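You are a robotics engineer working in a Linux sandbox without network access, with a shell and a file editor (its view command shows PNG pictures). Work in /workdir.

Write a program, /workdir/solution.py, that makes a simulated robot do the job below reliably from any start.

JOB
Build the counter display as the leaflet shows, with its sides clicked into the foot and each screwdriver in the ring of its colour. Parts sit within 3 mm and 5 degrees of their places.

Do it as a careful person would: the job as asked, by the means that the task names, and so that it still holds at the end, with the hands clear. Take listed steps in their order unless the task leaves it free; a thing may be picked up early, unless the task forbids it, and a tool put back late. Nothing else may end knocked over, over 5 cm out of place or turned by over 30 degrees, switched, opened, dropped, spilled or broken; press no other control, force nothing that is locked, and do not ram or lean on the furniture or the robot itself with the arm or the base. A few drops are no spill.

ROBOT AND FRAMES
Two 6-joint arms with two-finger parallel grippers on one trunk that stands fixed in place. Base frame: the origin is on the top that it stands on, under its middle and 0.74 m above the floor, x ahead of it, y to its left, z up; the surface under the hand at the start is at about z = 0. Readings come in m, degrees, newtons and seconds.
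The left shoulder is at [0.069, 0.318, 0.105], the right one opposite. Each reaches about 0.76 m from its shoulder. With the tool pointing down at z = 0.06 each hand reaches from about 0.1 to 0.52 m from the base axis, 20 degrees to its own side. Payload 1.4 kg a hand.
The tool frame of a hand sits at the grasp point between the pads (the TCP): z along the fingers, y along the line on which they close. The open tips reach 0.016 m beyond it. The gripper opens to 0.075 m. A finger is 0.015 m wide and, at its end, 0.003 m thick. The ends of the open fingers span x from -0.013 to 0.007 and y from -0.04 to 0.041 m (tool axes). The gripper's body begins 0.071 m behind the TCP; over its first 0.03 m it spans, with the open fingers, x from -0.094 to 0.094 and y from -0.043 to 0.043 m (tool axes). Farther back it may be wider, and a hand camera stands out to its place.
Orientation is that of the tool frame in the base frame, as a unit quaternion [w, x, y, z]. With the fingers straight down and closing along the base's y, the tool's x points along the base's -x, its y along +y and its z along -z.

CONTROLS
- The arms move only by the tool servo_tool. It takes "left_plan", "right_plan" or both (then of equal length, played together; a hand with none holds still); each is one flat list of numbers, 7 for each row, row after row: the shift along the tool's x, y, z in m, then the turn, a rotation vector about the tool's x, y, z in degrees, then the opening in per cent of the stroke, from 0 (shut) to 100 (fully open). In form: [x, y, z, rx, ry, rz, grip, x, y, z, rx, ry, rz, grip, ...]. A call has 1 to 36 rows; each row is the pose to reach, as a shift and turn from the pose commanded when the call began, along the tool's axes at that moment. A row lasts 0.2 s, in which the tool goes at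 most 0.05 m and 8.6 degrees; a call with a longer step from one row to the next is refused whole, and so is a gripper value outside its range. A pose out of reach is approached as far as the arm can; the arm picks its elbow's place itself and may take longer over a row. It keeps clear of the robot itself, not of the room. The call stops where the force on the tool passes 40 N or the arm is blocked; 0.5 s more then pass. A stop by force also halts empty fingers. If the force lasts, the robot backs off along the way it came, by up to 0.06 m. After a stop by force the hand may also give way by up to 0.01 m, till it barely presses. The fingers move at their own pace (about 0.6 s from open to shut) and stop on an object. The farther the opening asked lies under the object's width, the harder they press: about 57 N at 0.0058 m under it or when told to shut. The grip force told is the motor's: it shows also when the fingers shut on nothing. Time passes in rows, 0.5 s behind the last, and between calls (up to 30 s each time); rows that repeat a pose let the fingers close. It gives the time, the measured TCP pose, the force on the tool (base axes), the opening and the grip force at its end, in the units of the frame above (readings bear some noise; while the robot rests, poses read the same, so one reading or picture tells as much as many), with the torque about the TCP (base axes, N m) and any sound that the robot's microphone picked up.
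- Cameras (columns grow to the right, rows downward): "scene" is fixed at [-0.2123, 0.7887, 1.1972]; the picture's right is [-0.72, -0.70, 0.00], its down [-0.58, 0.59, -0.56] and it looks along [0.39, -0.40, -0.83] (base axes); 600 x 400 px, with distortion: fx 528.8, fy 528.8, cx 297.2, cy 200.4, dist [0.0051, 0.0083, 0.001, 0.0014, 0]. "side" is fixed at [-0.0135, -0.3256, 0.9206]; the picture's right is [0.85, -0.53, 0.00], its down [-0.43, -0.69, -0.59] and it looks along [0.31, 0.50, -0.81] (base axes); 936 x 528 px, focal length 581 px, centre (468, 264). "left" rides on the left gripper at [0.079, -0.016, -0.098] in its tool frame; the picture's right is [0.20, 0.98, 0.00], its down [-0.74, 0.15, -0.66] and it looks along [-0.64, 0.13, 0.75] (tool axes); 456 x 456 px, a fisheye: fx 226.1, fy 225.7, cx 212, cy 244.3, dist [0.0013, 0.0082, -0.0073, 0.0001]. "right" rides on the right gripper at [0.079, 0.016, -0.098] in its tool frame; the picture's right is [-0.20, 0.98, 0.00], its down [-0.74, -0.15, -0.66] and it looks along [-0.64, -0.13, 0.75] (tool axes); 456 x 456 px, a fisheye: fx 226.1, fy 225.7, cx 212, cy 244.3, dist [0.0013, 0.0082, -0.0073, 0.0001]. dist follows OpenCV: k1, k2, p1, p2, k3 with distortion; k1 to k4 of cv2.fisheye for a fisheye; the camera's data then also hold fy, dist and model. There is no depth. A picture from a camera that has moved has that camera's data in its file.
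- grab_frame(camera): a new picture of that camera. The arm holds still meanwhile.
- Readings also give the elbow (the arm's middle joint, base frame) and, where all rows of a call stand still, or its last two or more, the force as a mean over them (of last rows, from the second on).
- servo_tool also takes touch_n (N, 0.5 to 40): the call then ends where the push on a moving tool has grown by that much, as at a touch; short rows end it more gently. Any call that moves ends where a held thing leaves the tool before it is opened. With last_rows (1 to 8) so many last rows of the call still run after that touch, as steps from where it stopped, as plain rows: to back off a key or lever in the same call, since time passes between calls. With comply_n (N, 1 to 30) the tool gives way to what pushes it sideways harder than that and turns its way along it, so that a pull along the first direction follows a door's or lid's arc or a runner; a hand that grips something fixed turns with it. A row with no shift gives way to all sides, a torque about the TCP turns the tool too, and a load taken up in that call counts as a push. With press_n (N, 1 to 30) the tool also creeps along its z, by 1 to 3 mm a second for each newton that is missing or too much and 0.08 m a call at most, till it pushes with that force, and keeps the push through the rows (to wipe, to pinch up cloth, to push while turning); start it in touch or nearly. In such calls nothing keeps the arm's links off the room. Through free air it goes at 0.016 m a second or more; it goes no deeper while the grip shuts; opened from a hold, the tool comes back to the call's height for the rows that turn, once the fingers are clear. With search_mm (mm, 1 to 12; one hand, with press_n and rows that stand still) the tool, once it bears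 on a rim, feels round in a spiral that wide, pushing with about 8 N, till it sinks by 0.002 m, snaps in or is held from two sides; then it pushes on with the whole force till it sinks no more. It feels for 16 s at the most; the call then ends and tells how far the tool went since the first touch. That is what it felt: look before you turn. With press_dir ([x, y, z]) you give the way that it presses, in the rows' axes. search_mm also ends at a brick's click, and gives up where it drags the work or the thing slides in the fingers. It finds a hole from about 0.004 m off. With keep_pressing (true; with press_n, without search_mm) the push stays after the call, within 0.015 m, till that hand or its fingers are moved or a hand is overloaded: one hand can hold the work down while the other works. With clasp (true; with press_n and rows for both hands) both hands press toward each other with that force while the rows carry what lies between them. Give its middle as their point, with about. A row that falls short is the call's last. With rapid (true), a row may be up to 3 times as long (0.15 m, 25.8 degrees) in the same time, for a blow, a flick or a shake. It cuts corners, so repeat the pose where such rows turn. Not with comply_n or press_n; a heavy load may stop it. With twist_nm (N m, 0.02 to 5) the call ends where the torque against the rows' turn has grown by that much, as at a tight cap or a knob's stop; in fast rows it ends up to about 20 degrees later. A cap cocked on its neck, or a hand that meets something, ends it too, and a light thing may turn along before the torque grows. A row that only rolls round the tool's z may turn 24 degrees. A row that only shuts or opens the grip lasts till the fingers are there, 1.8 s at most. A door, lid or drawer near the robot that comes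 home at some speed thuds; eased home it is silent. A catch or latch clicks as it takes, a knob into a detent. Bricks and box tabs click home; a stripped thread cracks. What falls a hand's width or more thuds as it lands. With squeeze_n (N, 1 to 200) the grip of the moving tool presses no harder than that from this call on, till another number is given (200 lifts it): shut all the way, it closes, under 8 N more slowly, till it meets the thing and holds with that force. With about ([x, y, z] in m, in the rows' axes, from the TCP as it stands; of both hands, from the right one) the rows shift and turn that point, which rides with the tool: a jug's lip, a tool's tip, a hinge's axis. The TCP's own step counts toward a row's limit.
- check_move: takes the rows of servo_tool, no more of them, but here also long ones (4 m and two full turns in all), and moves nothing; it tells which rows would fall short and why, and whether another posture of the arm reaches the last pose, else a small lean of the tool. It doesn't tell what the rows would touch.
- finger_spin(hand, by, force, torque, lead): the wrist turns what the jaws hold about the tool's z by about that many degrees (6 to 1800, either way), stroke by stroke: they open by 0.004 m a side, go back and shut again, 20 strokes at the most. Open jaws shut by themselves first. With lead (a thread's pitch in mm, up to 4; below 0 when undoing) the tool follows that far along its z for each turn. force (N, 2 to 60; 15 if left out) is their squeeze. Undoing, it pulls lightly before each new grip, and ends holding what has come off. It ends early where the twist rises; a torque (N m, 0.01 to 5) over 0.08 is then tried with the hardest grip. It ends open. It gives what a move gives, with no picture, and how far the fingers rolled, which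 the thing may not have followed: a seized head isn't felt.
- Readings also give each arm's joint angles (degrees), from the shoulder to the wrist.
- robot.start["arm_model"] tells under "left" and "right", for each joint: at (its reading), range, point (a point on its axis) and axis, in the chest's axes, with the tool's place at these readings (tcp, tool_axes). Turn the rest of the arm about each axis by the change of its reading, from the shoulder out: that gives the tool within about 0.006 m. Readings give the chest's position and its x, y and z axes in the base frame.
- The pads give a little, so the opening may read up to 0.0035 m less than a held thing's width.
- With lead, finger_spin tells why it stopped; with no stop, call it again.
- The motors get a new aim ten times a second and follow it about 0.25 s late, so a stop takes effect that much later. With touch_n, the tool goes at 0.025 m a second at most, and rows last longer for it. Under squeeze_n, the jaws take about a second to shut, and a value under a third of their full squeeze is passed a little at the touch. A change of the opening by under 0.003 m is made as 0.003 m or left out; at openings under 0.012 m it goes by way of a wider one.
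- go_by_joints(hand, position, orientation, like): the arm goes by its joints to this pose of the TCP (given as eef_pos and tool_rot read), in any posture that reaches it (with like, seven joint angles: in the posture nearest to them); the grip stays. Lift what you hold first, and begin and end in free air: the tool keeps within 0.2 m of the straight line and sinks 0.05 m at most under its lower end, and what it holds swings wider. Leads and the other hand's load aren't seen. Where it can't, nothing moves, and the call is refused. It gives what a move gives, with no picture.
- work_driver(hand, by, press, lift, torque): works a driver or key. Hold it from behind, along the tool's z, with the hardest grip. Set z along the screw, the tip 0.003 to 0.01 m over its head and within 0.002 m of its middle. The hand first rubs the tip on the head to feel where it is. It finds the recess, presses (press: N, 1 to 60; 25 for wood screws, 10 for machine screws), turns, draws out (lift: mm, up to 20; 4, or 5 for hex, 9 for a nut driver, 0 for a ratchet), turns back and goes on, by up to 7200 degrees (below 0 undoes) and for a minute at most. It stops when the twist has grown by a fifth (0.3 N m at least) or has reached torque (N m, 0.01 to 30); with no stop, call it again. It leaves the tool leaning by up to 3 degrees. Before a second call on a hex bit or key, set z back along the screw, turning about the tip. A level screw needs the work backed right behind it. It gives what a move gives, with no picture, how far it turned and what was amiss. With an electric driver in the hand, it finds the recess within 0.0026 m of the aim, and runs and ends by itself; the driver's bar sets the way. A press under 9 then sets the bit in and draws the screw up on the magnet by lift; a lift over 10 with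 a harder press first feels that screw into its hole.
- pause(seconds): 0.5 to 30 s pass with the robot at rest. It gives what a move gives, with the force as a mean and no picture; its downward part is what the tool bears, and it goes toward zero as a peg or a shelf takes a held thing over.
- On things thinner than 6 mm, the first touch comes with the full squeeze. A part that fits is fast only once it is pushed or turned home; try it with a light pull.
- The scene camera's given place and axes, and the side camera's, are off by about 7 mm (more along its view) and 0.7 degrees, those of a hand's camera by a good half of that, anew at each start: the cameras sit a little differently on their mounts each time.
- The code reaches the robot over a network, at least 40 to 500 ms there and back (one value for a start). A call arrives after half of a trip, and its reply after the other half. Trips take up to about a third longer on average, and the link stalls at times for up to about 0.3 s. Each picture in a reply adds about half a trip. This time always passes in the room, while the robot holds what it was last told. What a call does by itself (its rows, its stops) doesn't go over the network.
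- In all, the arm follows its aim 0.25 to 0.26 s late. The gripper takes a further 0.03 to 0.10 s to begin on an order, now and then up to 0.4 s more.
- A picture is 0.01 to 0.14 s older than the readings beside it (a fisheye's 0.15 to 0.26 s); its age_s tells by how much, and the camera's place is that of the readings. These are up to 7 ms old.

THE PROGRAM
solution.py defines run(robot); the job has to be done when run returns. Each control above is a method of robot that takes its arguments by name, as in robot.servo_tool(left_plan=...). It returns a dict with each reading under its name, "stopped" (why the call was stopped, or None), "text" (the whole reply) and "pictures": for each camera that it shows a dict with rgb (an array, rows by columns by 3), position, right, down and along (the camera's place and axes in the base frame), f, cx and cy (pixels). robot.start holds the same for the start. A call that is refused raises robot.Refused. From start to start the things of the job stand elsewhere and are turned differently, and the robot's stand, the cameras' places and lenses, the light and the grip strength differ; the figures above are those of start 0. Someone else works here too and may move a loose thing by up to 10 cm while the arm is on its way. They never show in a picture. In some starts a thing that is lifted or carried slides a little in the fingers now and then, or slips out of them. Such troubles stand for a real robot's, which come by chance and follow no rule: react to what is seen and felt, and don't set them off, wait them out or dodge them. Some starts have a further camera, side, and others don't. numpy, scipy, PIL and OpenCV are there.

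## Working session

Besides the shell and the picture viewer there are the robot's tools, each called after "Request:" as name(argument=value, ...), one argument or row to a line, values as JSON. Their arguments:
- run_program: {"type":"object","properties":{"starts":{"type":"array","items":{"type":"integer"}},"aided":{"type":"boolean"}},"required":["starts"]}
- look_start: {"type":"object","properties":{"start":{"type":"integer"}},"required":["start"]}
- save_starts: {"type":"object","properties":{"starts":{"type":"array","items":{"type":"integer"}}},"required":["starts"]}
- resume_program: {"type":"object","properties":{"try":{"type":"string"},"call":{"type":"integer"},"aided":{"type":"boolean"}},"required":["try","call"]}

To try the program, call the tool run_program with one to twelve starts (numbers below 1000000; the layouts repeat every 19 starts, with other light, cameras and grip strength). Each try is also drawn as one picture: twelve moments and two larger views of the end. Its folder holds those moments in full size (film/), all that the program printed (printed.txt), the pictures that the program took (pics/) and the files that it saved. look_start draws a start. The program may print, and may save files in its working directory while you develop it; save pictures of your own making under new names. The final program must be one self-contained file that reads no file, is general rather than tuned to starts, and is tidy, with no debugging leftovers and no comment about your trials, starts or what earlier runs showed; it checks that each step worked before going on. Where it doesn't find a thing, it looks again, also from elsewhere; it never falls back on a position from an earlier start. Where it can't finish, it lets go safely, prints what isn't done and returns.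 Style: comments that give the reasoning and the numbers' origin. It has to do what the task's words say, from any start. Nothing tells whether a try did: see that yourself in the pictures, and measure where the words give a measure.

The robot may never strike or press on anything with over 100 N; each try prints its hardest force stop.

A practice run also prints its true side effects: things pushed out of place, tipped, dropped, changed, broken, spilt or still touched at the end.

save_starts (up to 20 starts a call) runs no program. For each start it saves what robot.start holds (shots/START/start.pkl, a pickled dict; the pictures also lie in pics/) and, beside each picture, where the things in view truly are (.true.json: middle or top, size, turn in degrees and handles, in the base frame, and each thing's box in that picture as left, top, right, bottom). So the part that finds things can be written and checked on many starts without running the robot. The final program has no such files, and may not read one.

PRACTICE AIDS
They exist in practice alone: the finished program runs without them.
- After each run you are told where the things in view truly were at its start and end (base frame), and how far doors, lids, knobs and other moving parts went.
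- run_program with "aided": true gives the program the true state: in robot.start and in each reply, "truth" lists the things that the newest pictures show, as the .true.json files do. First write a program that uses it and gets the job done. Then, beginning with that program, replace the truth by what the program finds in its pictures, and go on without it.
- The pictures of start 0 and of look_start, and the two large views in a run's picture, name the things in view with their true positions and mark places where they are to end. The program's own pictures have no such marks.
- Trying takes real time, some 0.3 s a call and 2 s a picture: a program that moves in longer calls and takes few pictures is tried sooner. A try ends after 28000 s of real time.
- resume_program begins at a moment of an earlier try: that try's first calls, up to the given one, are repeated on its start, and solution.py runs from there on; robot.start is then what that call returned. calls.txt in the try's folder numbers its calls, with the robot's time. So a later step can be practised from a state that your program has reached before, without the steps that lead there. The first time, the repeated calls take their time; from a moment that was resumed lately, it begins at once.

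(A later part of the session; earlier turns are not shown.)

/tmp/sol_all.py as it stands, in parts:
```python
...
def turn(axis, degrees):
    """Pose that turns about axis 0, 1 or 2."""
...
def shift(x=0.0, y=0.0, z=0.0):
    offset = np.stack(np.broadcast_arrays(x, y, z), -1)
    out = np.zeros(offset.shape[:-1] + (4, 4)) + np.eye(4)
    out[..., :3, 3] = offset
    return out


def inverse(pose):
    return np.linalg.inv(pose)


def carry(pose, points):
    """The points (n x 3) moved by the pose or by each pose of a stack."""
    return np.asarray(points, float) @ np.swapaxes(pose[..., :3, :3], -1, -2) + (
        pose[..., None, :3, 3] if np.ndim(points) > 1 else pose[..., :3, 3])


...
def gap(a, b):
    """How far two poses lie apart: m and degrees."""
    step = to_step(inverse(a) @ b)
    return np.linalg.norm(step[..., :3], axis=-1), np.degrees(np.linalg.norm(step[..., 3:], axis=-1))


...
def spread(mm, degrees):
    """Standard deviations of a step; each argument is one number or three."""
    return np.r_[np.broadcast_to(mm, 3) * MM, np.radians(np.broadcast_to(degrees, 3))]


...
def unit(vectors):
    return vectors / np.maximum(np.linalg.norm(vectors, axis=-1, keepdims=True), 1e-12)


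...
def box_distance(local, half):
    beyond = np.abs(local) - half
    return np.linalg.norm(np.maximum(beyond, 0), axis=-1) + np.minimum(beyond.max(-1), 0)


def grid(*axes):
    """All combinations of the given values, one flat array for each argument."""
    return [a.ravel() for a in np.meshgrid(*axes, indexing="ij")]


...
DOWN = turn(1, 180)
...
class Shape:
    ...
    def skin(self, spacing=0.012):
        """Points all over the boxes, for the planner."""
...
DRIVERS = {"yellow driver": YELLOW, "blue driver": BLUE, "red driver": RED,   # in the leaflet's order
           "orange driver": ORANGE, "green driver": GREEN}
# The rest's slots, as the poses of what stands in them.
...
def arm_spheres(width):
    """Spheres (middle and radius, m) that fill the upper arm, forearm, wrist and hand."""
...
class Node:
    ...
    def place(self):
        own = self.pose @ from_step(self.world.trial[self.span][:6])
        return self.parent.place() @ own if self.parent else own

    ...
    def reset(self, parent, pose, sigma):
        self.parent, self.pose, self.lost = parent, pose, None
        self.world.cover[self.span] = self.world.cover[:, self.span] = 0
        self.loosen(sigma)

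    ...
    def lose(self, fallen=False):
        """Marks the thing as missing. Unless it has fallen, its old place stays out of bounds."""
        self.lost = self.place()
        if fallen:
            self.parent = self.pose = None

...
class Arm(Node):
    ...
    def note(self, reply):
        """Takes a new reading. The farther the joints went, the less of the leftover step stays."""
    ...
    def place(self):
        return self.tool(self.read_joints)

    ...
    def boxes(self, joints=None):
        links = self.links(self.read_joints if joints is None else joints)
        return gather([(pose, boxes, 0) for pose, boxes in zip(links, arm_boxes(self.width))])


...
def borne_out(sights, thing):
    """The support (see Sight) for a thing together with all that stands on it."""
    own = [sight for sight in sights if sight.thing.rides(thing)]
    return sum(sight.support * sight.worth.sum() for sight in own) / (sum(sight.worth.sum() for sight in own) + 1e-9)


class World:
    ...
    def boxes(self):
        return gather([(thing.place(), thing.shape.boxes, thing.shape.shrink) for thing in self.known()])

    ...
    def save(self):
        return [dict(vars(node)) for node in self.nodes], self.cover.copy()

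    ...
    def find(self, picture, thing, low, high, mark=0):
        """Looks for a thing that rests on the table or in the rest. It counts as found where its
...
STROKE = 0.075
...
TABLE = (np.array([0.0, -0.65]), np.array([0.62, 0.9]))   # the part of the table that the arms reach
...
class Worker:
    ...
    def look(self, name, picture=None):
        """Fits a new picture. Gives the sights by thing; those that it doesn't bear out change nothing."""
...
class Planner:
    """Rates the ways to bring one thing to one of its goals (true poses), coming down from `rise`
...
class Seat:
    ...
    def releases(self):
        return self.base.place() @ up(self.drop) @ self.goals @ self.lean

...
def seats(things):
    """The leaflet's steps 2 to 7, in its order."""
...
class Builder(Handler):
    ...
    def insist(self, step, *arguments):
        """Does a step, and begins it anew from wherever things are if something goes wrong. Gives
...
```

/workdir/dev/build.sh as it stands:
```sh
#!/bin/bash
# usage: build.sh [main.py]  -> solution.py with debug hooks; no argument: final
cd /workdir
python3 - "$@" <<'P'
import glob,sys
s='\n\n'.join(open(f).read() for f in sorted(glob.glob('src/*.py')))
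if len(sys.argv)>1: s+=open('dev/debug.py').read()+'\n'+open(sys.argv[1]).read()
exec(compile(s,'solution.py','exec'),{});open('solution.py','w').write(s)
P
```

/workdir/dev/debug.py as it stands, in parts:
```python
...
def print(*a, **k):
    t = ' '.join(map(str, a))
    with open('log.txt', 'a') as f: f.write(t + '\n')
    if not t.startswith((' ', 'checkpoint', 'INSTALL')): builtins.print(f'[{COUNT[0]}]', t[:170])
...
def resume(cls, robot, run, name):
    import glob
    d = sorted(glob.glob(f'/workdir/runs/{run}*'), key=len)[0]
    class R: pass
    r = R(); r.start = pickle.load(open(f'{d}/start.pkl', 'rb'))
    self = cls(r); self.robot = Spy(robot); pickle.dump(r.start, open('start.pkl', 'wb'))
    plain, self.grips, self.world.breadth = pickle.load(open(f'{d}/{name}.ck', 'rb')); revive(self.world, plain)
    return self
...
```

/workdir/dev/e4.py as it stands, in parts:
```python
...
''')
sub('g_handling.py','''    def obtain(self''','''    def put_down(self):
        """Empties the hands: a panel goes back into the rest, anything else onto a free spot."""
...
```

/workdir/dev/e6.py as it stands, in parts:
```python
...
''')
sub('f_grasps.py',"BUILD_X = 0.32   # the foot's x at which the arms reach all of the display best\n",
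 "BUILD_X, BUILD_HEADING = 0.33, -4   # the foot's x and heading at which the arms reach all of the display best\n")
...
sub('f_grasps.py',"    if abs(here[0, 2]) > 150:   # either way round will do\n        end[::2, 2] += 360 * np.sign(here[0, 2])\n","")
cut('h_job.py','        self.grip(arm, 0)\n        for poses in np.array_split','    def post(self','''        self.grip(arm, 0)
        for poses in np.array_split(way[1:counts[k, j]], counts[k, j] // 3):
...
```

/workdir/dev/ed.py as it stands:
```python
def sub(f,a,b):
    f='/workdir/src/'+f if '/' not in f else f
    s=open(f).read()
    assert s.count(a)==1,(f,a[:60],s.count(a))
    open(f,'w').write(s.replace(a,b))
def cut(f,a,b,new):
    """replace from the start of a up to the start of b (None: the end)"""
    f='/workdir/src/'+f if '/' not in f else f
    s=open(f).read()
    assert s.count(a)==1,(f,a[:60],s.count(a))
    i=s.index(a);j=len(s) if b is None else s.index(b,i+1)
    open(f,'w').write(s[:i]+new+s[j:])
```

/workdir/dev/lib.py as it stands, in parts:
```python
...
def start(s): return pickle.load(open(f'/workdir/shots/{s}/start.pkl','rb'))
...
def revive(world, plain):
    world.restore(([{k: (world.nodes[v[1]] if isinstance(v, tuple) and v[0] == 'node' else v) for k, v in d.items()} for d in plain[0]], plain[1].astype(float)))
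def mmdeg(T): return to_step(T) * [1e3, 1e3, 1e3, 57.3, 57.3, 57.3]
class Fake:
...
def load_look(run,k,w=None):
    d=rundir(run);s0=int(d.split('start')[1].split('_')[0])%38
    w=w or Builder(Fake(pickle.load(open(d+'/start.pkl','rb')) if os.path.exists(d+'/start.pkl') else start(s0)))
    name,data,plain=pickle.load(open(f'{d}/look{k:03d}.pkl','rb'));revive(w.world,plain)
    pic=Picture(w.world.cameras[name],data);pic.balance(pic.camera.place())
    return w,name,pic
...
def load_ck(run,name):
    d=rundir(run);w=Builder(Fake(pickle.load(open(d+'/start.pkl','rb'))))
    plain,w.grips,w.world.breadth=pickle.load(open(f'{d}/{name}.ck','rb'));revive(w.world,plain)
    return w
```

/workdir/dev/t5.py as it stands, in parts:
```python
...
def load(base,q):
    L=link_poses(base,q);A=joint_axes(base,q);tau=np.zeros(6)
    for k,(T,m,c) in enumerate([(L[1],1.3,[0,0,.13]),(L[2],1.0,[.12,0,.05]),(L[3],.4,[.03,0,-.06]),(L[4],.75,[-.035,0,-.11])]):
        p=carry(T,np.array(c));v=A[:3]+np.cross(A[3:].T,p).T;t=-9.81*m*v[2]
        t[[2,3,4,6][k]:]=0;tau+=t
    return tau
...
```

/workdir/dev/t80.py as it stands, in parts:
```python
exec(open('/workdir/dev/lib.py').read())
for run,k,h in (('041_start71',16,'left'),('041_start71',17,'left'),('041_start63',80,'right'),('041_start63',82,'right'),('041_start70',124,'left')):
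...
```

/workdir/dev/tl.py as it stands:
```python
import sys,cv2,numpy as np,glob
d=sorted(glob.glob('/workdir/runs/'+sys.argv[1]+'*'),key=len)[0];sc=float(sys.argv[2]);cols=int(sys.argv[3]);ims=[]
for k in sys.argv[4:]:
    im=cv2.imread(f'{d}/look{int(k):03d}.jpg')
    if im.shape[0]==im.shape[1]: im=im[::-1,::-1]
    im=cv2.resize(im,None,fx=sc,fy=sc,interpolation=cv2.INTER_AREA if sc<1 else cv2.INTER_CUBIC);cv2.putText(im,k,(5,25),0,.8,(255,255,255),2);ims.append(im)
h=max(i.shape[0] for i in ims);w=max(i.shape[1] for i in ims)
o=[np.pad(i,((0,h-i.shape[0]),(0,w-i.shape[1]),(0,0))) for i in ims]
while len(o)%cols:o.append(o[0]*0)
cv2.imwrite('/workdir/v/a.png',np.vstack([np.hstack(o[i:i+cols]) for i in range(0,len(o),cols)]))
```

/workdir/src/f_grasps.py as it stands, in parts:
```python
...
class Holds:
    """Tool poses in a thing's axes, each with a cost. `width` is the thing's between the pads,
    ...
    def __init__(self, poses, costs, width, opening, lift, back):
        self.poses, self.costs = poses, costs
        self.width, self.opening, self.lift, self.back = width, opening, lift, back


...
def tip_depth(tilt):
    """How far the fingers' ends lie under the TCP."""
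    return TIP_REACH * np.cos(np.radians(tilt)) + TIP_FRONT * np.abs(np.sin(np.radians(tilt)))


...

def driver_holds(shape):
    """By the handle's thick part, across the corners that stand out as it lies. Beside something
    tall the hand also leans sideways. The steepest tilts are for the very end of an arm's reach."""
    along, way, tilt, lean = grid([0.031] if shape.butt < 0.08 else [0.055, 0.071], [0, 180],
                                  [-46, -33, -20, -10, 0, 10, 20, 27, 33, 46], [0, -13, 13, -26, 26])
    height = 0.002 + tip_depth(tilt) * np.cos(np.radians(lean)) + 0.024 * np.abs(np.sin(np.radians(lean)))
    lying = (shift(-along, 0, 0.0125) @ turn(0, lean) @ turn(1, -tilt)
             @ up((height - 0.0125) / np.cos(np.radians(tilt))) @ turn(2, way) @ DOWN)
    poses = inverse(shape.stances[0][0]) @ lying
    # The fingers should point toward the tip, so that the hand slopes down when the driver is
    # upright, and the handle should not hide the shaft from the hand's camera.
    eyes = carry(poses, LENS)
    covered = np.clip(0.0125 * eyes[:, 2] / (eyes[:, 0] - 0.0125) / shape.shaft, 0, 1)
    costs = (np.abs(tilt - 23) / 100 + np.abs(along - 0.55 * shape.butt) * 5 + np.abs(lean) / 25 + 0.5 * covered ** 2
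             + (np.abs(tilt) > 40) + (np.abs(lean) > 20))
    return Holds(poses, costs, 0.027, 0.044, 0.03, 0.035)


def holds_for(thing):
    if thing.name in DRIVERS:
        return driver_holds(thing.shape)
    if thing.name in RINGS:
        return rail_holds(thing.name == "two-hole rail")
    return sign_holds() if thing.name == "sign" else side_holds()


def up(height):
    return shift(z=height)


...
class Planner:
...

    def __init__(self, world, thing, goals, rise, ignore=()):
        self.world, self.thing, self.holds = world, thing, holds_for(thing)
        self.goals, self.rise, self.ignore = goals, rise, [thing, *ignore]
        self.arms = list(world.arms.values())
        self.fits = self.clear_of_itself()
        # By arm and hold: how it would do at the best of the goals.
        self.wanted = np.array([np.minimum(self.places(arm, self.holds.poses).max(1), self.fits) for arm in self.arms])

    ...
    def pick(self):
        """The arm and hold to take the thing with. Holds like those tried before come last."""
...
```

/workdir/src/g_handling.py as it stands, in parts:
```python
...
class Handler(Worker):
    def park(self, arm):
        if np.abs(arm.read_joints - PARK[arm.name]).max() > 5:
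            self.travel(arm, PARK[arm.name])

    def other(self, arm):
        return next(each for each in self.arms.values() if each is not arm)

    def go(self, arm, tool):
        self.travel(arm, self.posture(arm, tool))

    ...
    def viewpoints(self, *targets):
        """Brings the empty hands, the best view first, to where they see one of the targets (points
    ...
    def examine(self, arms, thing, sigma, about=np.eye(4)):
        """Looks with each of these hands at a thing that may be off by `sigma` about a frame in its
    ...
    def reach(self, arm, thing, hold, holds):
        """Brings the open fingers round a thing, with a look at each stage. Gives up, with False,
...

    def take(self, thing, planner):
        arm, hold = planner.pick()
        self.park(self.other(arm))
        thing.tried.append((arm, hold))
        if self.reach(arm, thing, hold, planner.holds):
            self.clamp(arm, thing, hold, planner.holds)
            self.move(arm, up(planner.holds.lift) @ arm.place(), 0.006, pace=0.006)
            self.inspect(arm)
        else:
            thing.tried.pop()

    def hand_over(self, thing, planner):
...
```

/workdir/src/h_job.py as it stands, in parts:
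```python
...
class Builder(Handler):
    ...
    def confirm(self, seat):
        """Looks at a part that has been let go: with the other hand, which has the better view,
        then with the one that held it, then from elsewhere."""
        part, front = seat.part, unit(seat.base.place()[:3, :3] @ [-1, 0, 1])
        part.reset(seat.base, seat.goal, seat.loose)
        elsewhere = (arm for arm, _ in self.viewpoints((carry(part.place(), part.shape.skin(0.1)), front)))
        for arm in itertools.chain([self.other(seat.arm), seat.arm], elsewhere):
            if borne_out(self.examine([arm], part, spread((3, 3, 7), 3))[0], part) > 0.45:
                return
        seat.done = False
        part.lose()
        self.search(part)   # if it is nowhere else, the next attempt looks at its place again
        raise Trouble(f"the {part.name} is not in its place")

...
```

```bash
cd /workdir; python3 dev/tl.py 029_start23 1.0 1 155; cat > dev/t81.py <<'E'
exec(open('/workdir/dev/lib.py').read())
w,name,pic=load_look('029_start23',155)
w.world.breadth=load_ck('029_start23','orange').world.breadth
g=w.things['green driver']
print(g.lost is not None)
pic,s=w.look(name,pic)
print(w.world.find(pic,g,*TABLE,0))
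f=w.things['foot']
print(mmdeg(f.place()), (inverse(f.place())@g.place())[:3,2:]*[1,1e3])
seat=w.seats[-1]
p=Planner(w.world,g,seat.releases(),seat.rise)
picks=np.array([p.picks(a,g.place(),p.holds.poses)[:,0] for a in p.arms]); print(picks.max(1), p.wanted.max(1))
import pickle
saved=w.world.save()
plain = ([{k: (('node', w.world.nodes.index(v)) if isinstance(v, Node) else v) for k, v in d.items() if k not in ('world', 'shape', 'tried')} for d in saved[0]], saved[1])
pickle.dump((plain,{'left':50.,'right':50.},w.world.breadth),open('runs/029_start23/dropped.ck','wb'))
E
python3 dev/t81.py
```

```text
True
1.5245396124484938
[337.42 369.86  -0.12   0.05   0.     5.63] [[  0.99 -75.9 ]
 [  0.13 147.06]
 [ -0.    12.48]]
[-0.06 -0.76] [ 1.   -0.02]
```

View /workdir/v/a.png

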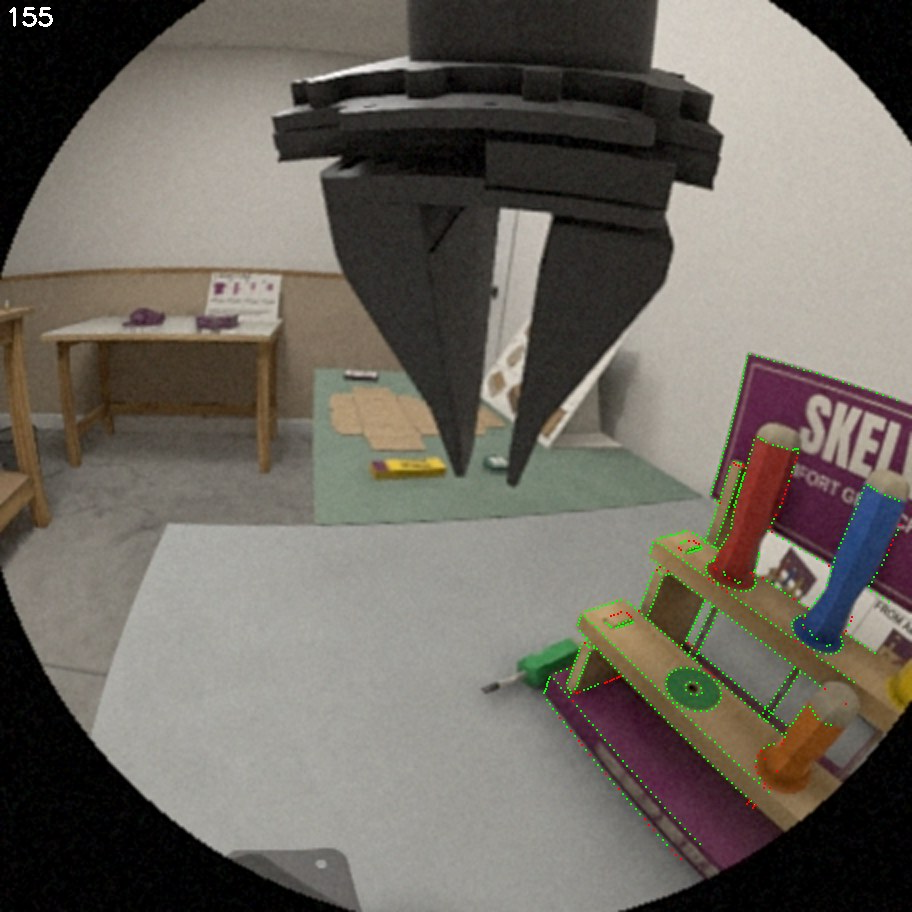

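```bash
cd /workdir; cat dev/ed.py; cat dev/x0.py; cat > /tmp/e1.py <<'E'
exec(open('/workdir/dev/ed.py').read())
cut('f_grasps.py','def driver_holds(shape):','    # The fingers should point toward the tip','''def astride(shape, places, opening):
    """Tool poses astride a lying driver at these places along it, with the tips 2 mm over the table.
    Beside something tall the hand also leans sideways. Gives each one's place, tilt and lean, too."""
    along, way, tilt, lean = grid(places, [0, 180], [-46, -33, -20, -10, 0, 10, 20, 27, 33, 46], [0, -13, 13, -26, 26])
    height = 0.002 + tip_depth(tilt) * np.cos(np.radians(lean)) + (opening / 2 + 0.002) * np.abs(np.sin(np.radians(lean)))
    lying = (shift(-along, 0, 0.0125) @ turn(0, lean) @ turn(1, -tilt)
             @ up((height - 0.0125) / np.cos(np.radians(tilt))) @ turn(2, way) @ DOWN)
    return inverse(shape.stances[0][0]) @ lying, along, tilt, lean


def driver_holds(shape):
    """By the handle's thick part, across the corners that stand out as it lies. The steepest tilts
    are for the very end of an arm's reach."""
    poses, along, tilt, lean = astride(shape, [0.031] if shape.butt < 0.08 else [0.055, 0.071], 0.044)
''')
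sub('f_grasps.py','''def holds_for(thing):''','''def shaft_holds(shape):
    """For a driver whose handle lies against something: beside the thin shaft there is room for the
    fingers. They stay 2 mm off the handle, and behind the blade."""
    poses, along, tilt, lean = astride(shape, -np.arange(0.014, shape.shaft - 0.012, 0.012)[:4], 0.016)
    spheres = arm_spheres(0.016)[-1]
    clear = (box_distance(carry(poses, spheres[:, :3]) - shape.boxes[0, 0], shape.boxes[0, 1]) - spheres[:, 3]).min(1) > 0.002
    return Holds(poses[clear], (np.abs(tilt) / 100 + np.abs(lean) / 50 - 5 * along)[clear], 0.0055, 0.016, 0.03, 0.035)


def holds_for(thing):''')
sub('f_grasps.py','''    def __init__(self, world, thing, goals, rise, ignore=()):
        self.world, self.thing, self.holds = world, thing, holds_for(thing)''','''    def __init__(self, world, thing, goals, rise, ignore=(), holds=None):
        self.world, self.thing, self.holds = world, thing, holds or holds_for(thing)''')
sub('g_handling.py','''        arm, hold = planner.pick()
        self.park(self.other(arm))
''','''        try:
            arm, hold = planner.pick()
        except Trouble:
            if thing.name not in DRIVERS:
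                raise
            spots, holds = planner.spots()[0][:30], shaft_holds(thing.shape)
            planner = Planner(self.world, thing, spots, holds.lift, holds=holds)
            arm, hold = planner.pick()
        self.park(self.other(arm))
''')
sub('g_handling.py','''    def take(self, thing, planner):
''','''    def take(self, thing, planner):
        """Picks a thing up. A driver that has no room round its handle is taken by the shaft, to be laid elsewhere."""
''')
cut('h_job.py','''        """Looks at a part that has been let go''','''        seat.done = False
        part.lose()''','''        """Looks at a part that has been let go. One view alone may show it edge-on and mislead, so
        both hands look; if they don't see it, they look from elsewhere."""
        part, front = seat.part, unit(seat.base.place()[:3, :3] @ [-1, 0, 1])
        part.reset(seat.base, seat.goal, seat.loose)
        elsewhere = ([arm] for arm, _ in self.viewpoints((carry(part.place(), part.shape.skin(0.1)), front)))
        for arms in itertools.chain([[seat.arm, self.other(seat.arm)]], elsewhere):
            if max(borne_out(sights, part) for sights in self.examine(arms, part, spread((3, 3, 7), 3))) > 0.45:
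                return
''')
E
python3 /tmp/e1.py; cat >> dev/t81.py <<'E'
t=time.time()
holds=shaft_holds(g.shape); print(len(holds.poses))
spots=p.spots()[0][:30]
q=Planner(w.world,g,spots,holds.lift,holds=holds)
arm,hold=q.pick(); print(arm.name,hold, time.time()-t, q.wanted.max(1), q.picks(arm,g.place(),hold[None]))
print(len(shaft_holds(w.things['red driver'].shape).poses))
E
python3 dev/t81.py
```

```text
def sub(f,a,b):
    f='/workdir/src/'+f if '/' not in f else f
    s=open(f).read()
    assert s.count(a)==1,(f,a[:60],s.count(a))
    open(f,'w').write(s.replace(a,b))
def cut(f,a,b,new):
    """replace from the start of a up to the start of b (None: the end)"""
    f='/workdir/src/'+f if '/' not in f else f
    s=open(f).read()
    assert s.count(a)==1,(f,a[:60],s.count(a))
    i=s.index(a);j=len(s) if b is None else s.index(b,i+1)
    open(f,'w').write(s[:i]+new+s[j:])

True
1.5245396124484938
[337.42 369.86  -0.12   0.05   0.     5.63] [[  0.99 -75.9 ]
 [  0.13 147.06]
 [ -0.    12.48]]
[-0.06 -0.76] [ 1.   -0.02]
105
left [[-0.54  0.   -0.84  0.01]
 [-0.   -1.    0.    0.  ]
 [-0.84  0.    0.54 -0.03]
 [ 0.    0.    0.    1.  ]] 2.1830132007598877 [1. 1.] [[1.]]
268
```

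```bash
cd /workdir; ls dev/x*.py; cat dev/x9.py 2>/dev/null | head -30; sed -n 468,476p runs/029_start23/calls.txt; cat > dev/x20.py <<'E'
def run(robot):
    self = resume(Builder, robot, '029_start23', 'dropped')
    print('start keys', list(robot.start)[:4], robot.start['left_width'], robot.start['right_width'])
    for arm in self.arms.values():
        arm.note(robot.start); arm.aim = arm.read
        self.grips[arm.name] = 100 * arm.width / STROKE
    self.things['green driver'].tried = []
    self.things['green driver'].lose(fallen=True)
    print(self.insist(self.install, self.seats[-1]))
    self.insist(self.withdraw)
E
dev/build.sh dev/x20.py
```

```text
dev/x0.py
dev/x1.py
dev/x2.py
dev/x3.py
dev/x30.py
dev/x4.py
dev/x7.py
dev/x8.py
dev/x9.py
def run(robot):
    w = Builder(robot)
    for hand, arm in w.arms.items():
        if arm.place()[2, 3] < 0.2: w.rise(arm)
        w.travel(arm, PARK[hand])
    w.robot = robot
    def to(arm, q):
        q0 = solve_joints(arm.base, arm.aim)[0]; n = int(np.abs(q - q0).max() / 3.5) + 2
        reads = list(link_poses(arm.base, np.linspace(q0, q, n)[1:])[-1]); reads += reads[-1:] * 2
        for k in range(0, len(reads), 26):
            steps = to_step(inverse(arm.aim) @ np.array(reads[k:k+26])); rows = np.c_[steps[:, :3], np.degrees(steps[:, 3:]), np.full(len(steps), 40.)]
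            r = robot.servo_tool(**{arm.name + '_plan': rows.ravel().tolist()}); arm.note(r); arm.aim = reads[k + len(steps) - 1]
        return (q - arm.read_joints), r
    for hand, m in (('left', 1), ('right', -1)):
        arm = w.arms[hand]
        for q in ([57, -30, 85, 70, 71], [57, -30, 85, 70, 30], [20, -30, 85, 70, 71], [57, -30, 85, 80, 0], [57, -30, 85, 70, -71]):
            q = np.multiply(q, [m, 1, 1, 1, m]); out = []
            for roll in (-80, -100, -115, -80, 80, 100, 115, 80, 0):
                lag, r = to(arm, np.r_[q, roll * m]); out.append(round(float(lag[5] * m), 1))
            print(' ', hand, q, out, r['stopped'])
        w.travel(arm, PARK[hand])
468 1052.9 s servo_tool
469 1053.1 s grab_frame
470 1059.8 s servo_tool
471 1061.1 s servo_tool
472 1062.4 s servo_tool
473 1063.7 s servo_tool
474 1067.0 s servo_tool
475 1067.1 s grab_frame
476 1071.4 s servo_tool
```

Request:
resume_program(
  try="029_start23",
  call=474,
)

```text
start 23: the program ran to its end; ended at 1207 s after 64 calls; force stops 0; side effects: none; picture: runs/042_start23/film.png
truly, at the start (base frame, m): display foot middle [0.337, 0.365, 0.013], turned -85.0 degrees; display sign middle [0.243, 0.029, 0.06], turned -7.0 degrees; green stubby screwdriver middle [0.167, 0.582, 0.013], turned -6.0 degrees; orange stubby screwdriver middle [0.208, 0.696, 0.013], turned 11.0 degrees; two-hole rail middle [0.176, 0.378, 0.007], turned -92.0 degrees; red screwdriver middle [0.369, 0.622, 0.013], turned 92.0 degrees; blue screwdriver middle [0.46, 0.696, 0.013], turned 85.0 degrees; yellow screwdriver middle [0.371, 0.556, 0.013], turned 80.0 degrees; three-hole rail middle [0.465, 0.365, 0.007], turned -90.0 degrees; stepped display side middle [0.219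, 0.172, 0.101], turned -97.0 degrees; stepped display side middle [0.211, 0.103, 0.101], turned -97.0 degrees; clear model cover middle [0.425, -0.17, 0.012], turned -90.0 degrees; wide bronze bush middle [0.27, -0.25, 0.005], turned -90.0 degrees; ratchet model base middle [0.325, -0.42, 0.037], turned -90.0 degrees; toothed ratchet wheel middle [0.275, -0.16, 0.025], turned -90.0 degrees; model leaflet middle [0.624, -0.42, 0.133], turned -90.0 degrees
truly, at the end (base frame, m): display foot middle [0.337, 0.365, 0.013], turned -85.0 degrees; display sign middle [0.387, 0.369, 0.216], turned -85.0 degrees; green stubby screwdriver middle [0.296, 0.399, 0.098], turned 66.0 degrees; orange stubby screwdriver middle [0.303, 0.324, 0.098], turned -115.0 degrees; two-hole rail middle [0.3, 0.361, 0.081], turned -85.0 degrees; red screwdriver middle [0.343, 0.438, 0.136], turned -114.0 degrees; blue screwdriver middle [0.351, 0.365, 0.136], turned -113.0 degrees; yellow screwdriver middle [0.356, 0.294, 0.136], turned -42.0 degrees; three-hole rail middle [0.35, 0.366, 0.129], turned -85.0 degrees; stepped display side middle [0.327, 0.474, 0.102], turned -85.0 degrees; stepped display side middle [0.348, 0.255, 0.102], turned -84.0 degrees; ratchet model base middle [0.325, -0.42, 0.037], turned -90.0 degrees; green model pawl middle [0.317, -0.623, 0.011], turned -82.0 degrees; wide bronze bush middle [0.27, -0.25, 0.005], turned -90.0 degrees; red model pawl middle [0.323, -0.733, 0.011], turned -98.0 degrees; toothed ratchet wheel middle [0.275, -0.16, 0.025], turned -90.0 degrees
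truly, parts that move: brown mailer right inner wall turns from 90 (shut) to 0 (open) degrees: -0 at the start, -0 to -0 on the way, -0 at the end
[0] start keys ['stopped', 'text', 'time', 'left_eef_pos'] 0.0121 0.0183
[20] True
```

```bash
cd /workdir; cut -c1-150 runs/042_start23/log.txt | head -50; python3 dev/tl.py 042_start23 0.6 3 3 4 5 6 8 9
```

```text
start keys ['stopped', 'text', 'time', 'left_eef_pos'] 0.0121 0.0183
INSTALL green driver t 0 call 0
 SEARCH green driver
  look 1 left c2 t1069 [ 0.2 -0.2 -0.7 -0.2 -0.2 -0. ] foot:0.79/60 sign:0.96/46 first:0.86/81 three:0.85/105 two:0.94/122 blue:0.83/57 red:0.92/56 or
     found green 1.55 [247. 508.  12.]
 PICK green driver left at [  7.   0. -30.] z [-0.84  0.    0.54] x [-0.54 -0.   -0.84]
  look 2 left c5 t1080 [-0.9 -1.1 -0.3  0.1  0.  -0.1] leaflet:0.05/15 foot:0.50/118 sign:0.88/13 first:0.91/22 three:0.92/42 two:0.83/99 yellow:0.60/
     found green 1.57 [244. 509.  13.]
  look 3 left c5 t1080 [-0.  -0.  -0.1 -0.   0.  -0. ] leaflet:0.05/15 foot:0.50/118 sign:0.88/13 first:0.91/22 three:0.92/42 two:0.83/99 yellow:0.60/
  look 4 left c7 t1084 [-0.1 -1.1 -0.7 -0.1  0.2 -0.2] leaflet:0.16/8 second:0.43/10 foot:0.51/98 first:1.00/19 three:0.94/19 two:0.97/53 yellow:1.00/
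  look 5 left c9 t1087 [ 0.3 -1.9 -0.8 -0.2  0.1 -0. ] foot:0.62/75 first:0.73/7 three:1.00/6 two:0.84/31 blue:0.84/30 red:1.00/22 green:0.93/15
   clamp w 0.0047 [-0.7  0.  -0.7  0.  -0.3 -0. ]
  look 6 left c15 t1095 [-0.  -0.4 -0.7  0.   0.1 -0.2] leaflet:0.17/11 foot:0.69/102 first:0.92/29 three:0.94/20 two:0.98/55 blue:0.83/33 red:0.97/27
     in hand w 0.0047 [-0.7  0.  -0.7  0.  -0.3 -0. ]
 LAY green driver [0.23 0.64 0.01]
  look 7 left c17 t1101 [ 2.7 -0.9 -0.7 -0.2 -0.1  0.2] foot:0.58/77 first:0.85/59 second:0.90/33 three:0.93/16 two:0.97/44 yellow:0.86/31 blue:0.95/1
     in hand w 0.0043 [-0.7  0.  -0.7  0.  -0.3 -0. ]
     bear () [-75.9 263.9 -33. ] rot [110.2 -29.2 111. ] F [0.  0.3 1.3]
  look 8 left c22 t1109 [ 2.  -0.5 -0.9 -0.1 -0.1  0.1] leaflet:0.29/14 foot:0.74/43 first:0.95/26 second:0.79/33 three:0.81/9 two:0.97/32 yellow:0.94
 PICK green driver left at [ 7.  0. 35.] z [-0.89  0.   -0.45] x [ 0.45 -0.   -0.89]
  look 9 left c25 t1121 [ 2.   1.3 -0.2 -0.   0.1 -0.4] foot:0.60/38 first:1.00/14 two:1.00/7 green:0.78/72
  look 10 left c27 t1123 [ 0.1 -0.1 -0.3  0.   0.   0. ] foot:0.62/39 first:1.00/13 two:1.00/11 green:0.78/72
  look 11 left c30 t1128 [-0.4  1.7  0.3  0.1 -0.   0.2] foot:0.65/25 first:1.00/7 green:0.74/74
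   clamp w 0.0277 [-0.   0.  -0.9  0.  -0.  -0. ]
  look 12 left c37 t1137 [ 0.6  0.5  0.2  0.2 -0.   0.1] foot:0.73/30 first:1.00/13 green:0.88/62
     in hand w 0.0277 [-0.2  0.  -1.  -0.1  0.9 -0.1]
checkpoint green_above call 42 time 1162.2
  look 13 left c43 t1162 [-0.5 -1.   0.5 -0.1 -0.1  0. ] foot:0.12/17 leaflet:0.38/36 sign:0.72/86 first:0.93/84 second:0.62/89 three:0.75/111 two:0.8
  look 14 right c44 t1162 [-0.8 -0.3  0.8 -0.3  0.  -0.1] foot:0.33/32 leaflet:0.36/26 sign:0.95/50 first:0.74/66 second:0.89/92 three:0.76/107 two:0.
     in hand w 0.0277 [-0.1  0.2 -1.1 -0.1 -0.6 -0.2]
     seen [ 1.4 -3.  57.2] rot [0.1 1.8 0. ]
  look 15 left c46 t1167 [-0.2 -0.1 -0.1 -0.1  0.   0. ] foot:0.64/45 rest:1.00/8 leaflet:0.64/23 sign:0.67/78 first:0.92/86 second:0.72/93 three:0.86
  look 16 right c47 t1167 [-0.1  0.   0.1 -0.   0.  -0. ] foot:0.35/32 leaflet:0.39/25 sign:0.95/50 first:0.79/64 second:0.92/92 three:0.72/104 two:0.
     in hand w 0.0277 [-0.4  0.1 -0.8 -0.3  0.5 -0.3]
     seen [-0.  -0.5 46.4] rot [-0.2 -0.2  0.2]
     bear (0,) [ 0.1  0.2 34.2] rot [0.2 0.  0.2] F [-0.3  1.6  1.3]
  look 17 left c53 t1177 [-0.3 -1.   0.4 -0.1  0.  -0.1] foot:0.59/67 rest:0.79/10 leaflet:0.84/17 sign:0.67/81 first:0.86/93 second:0.76/89 three:0.8
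  look 18 right c54 t1177 [-0.1  0.  -0.   0.   0.  -0. ] foot:0.35/32 leaflet:0.30/26 sign:0.95/50 first:0.76/63 second:0.86/93 three:0.75/100 two:0.
     in hand w 0.0277 [-0.3  0.1 -1.2 -0.2 -0.4 -0.1]
     seen [ 1.2 -0.7 33.8] rot [0.2 1.1 0.1]
     bear (np.float64(0.0),) [ 1.2 -1.3 23.3] rot [0.4 0.  0.4] F [0.1 2.5 0.9]
     bear (1.2,) [-0.3 -0.1  0.4] rot [ 0.3 -0.6  0.3] F [-1.5 -0.4  1.3]
checkpoint green_in call 56 time 1182.8
  look 19 left c59 t1186 [-1.4 -1.1  0.4 -0.1 -0.1 -0.2] foot:0.59/173 rest:0.92/19 leaflet:0.67/25 sign:0.63/66 first:0.95/81 second:0.70/80 three:0.
  look 20 right c60 t1186 [-0.1 -0.1 -0.2  0.  -0.  -0. ] foot:0.25/32 leaflet:0.27/26 green:0.44/45 sign:0.95/50 first:0.70/66 second:0.91/92 three:0
     confirm [-0.6 -0.3  0.2] rot [-0.  -0.3  0.1]
 DONE green driver [-0.6 -0.3  0.2] rot [-0.  -0.3  0.1]
checkpoint green call 60 time 1186.0
True
```

View /workdir/v/a.png

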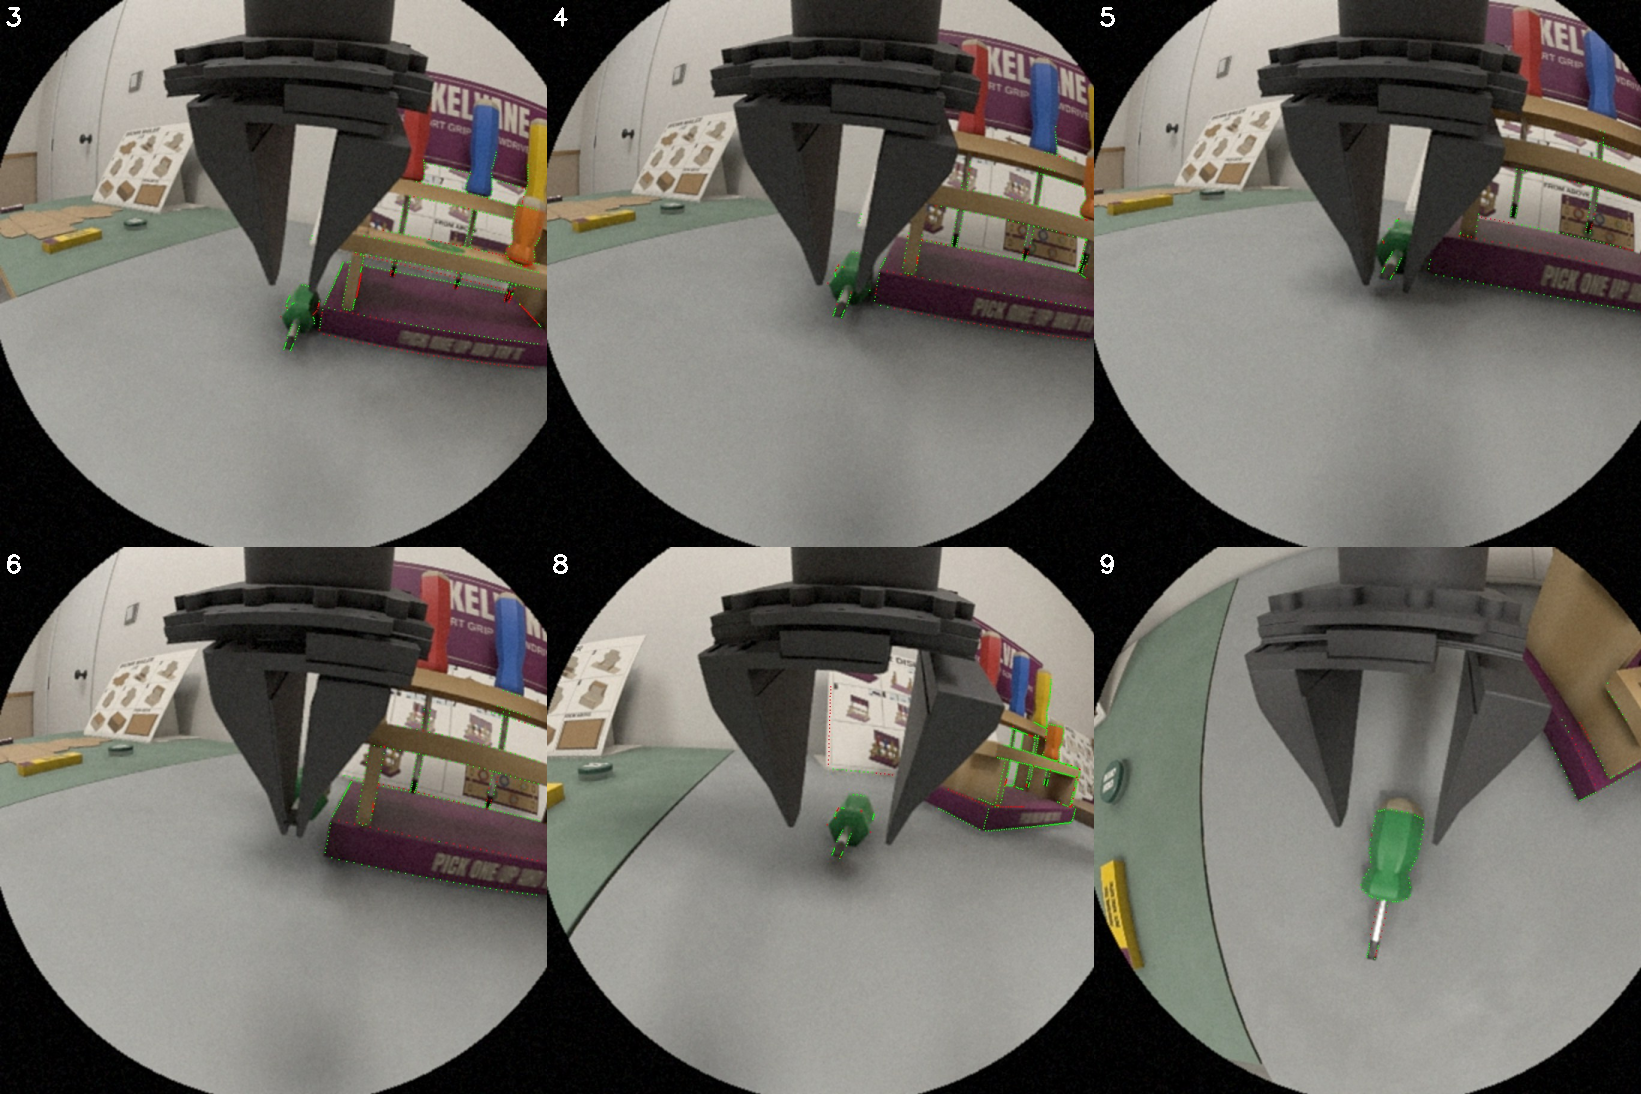

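```bash
cd /workdir; cat dev/t44.py | head -40; cat > dev/s3.py <<'E'
exec(open('/workdir/dev/lib.py').read())
names=['foot','first','second','three','two','sign','yellow','blue','red','orange','green']
for d in sorted(glob.glob('/workdir/runs/0[34]*_start*')):
    if not os.path.exists(d+'/foot.ck') or not os.path.exists(d+'/start.pkl'): continue
    w=Builder(Fake(pickle.load(open(d+'/start.pkl','rb'))))
    prev=None; out=[]
    for n in names:
        if not os.path.exists(f'{d}/{n}.ck'): break
        plain,_,_=pickle.load(open(f'{d}/{n}.ck','rb')); revive(w.world,plain)
        cur={k:t.place() for k,t in w.things.items() if t.pose is not None and t.parent is None}
        if prev:
            for k in cur:
                if k in prev:
                    m,t=gap(prev[k],cur[k])
                    if m>0.018 or (t>6 and k not in DRIVERS): out.append(f'{n}:{k} d{((cur[k]-prev[k])[:2,3]*1e3).round()} {t:.0f}deg')
        prev=cur
    if out: print(d.split('/')[-1], out)
E
python3 dev/s3.py
```

```text
from t9 import *
w=truth_world(0);W=w.world;T=w.things
def rate(x,y,h):
    for t in T.values(): t.parent=t.pose=None
    T['foot'].reset(None,shift(x,y)@turn(2,h),spread(.1,.1));T['leaflet'].reset(None,shift(.52,y)@turn(1,LEAFLET_LEAN),spread(.1,.1));W.breadth=(y-.33,y+.33)
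    out=[]
    for seat in seats(T):
        upper=[T['three-hole rail']] if seat.drop else []
        P=Planner(W,seat.part,seat.base.place()@up(seat.drop)@seat.goals[::2 if len(seat.goals)>2 else 1]@seat.lean,seat.entry+.015-seat.drop,upper)
        out.append(P.wanted.max());seat.part.reset(seat.base,seat.goal,spread(.1,.1))
    k=np.argmin(out);return '%5.1f%s'%(out[k],'ssRrSybrog'[k])
for h in map(int,sys.argv[1:]):
    print('heading',h,'x:',np.arange(.24,.43,.02))
    for y in (-.15,-.05,.05,.15,.22,.3,.38,.45):
        print('%5.2f'%y,' '.join(rate(x,y,h) for x in np.arange(.24,.43,.02)),flush=True)
030_start11 ['yellow:rest d[-102.   13.] 3deg']
032_start28 ['sign:orange driver d[ 29. -42.] 178deg']
038_start55 ['second:rest d[18. 45.] 4deg']
038_start59 ['three:orange driver d[  7. -19.] 2deg']
```

```bash
cd /workdir; dev/build.sh dev/x0.py
```

```text
(no output)
```

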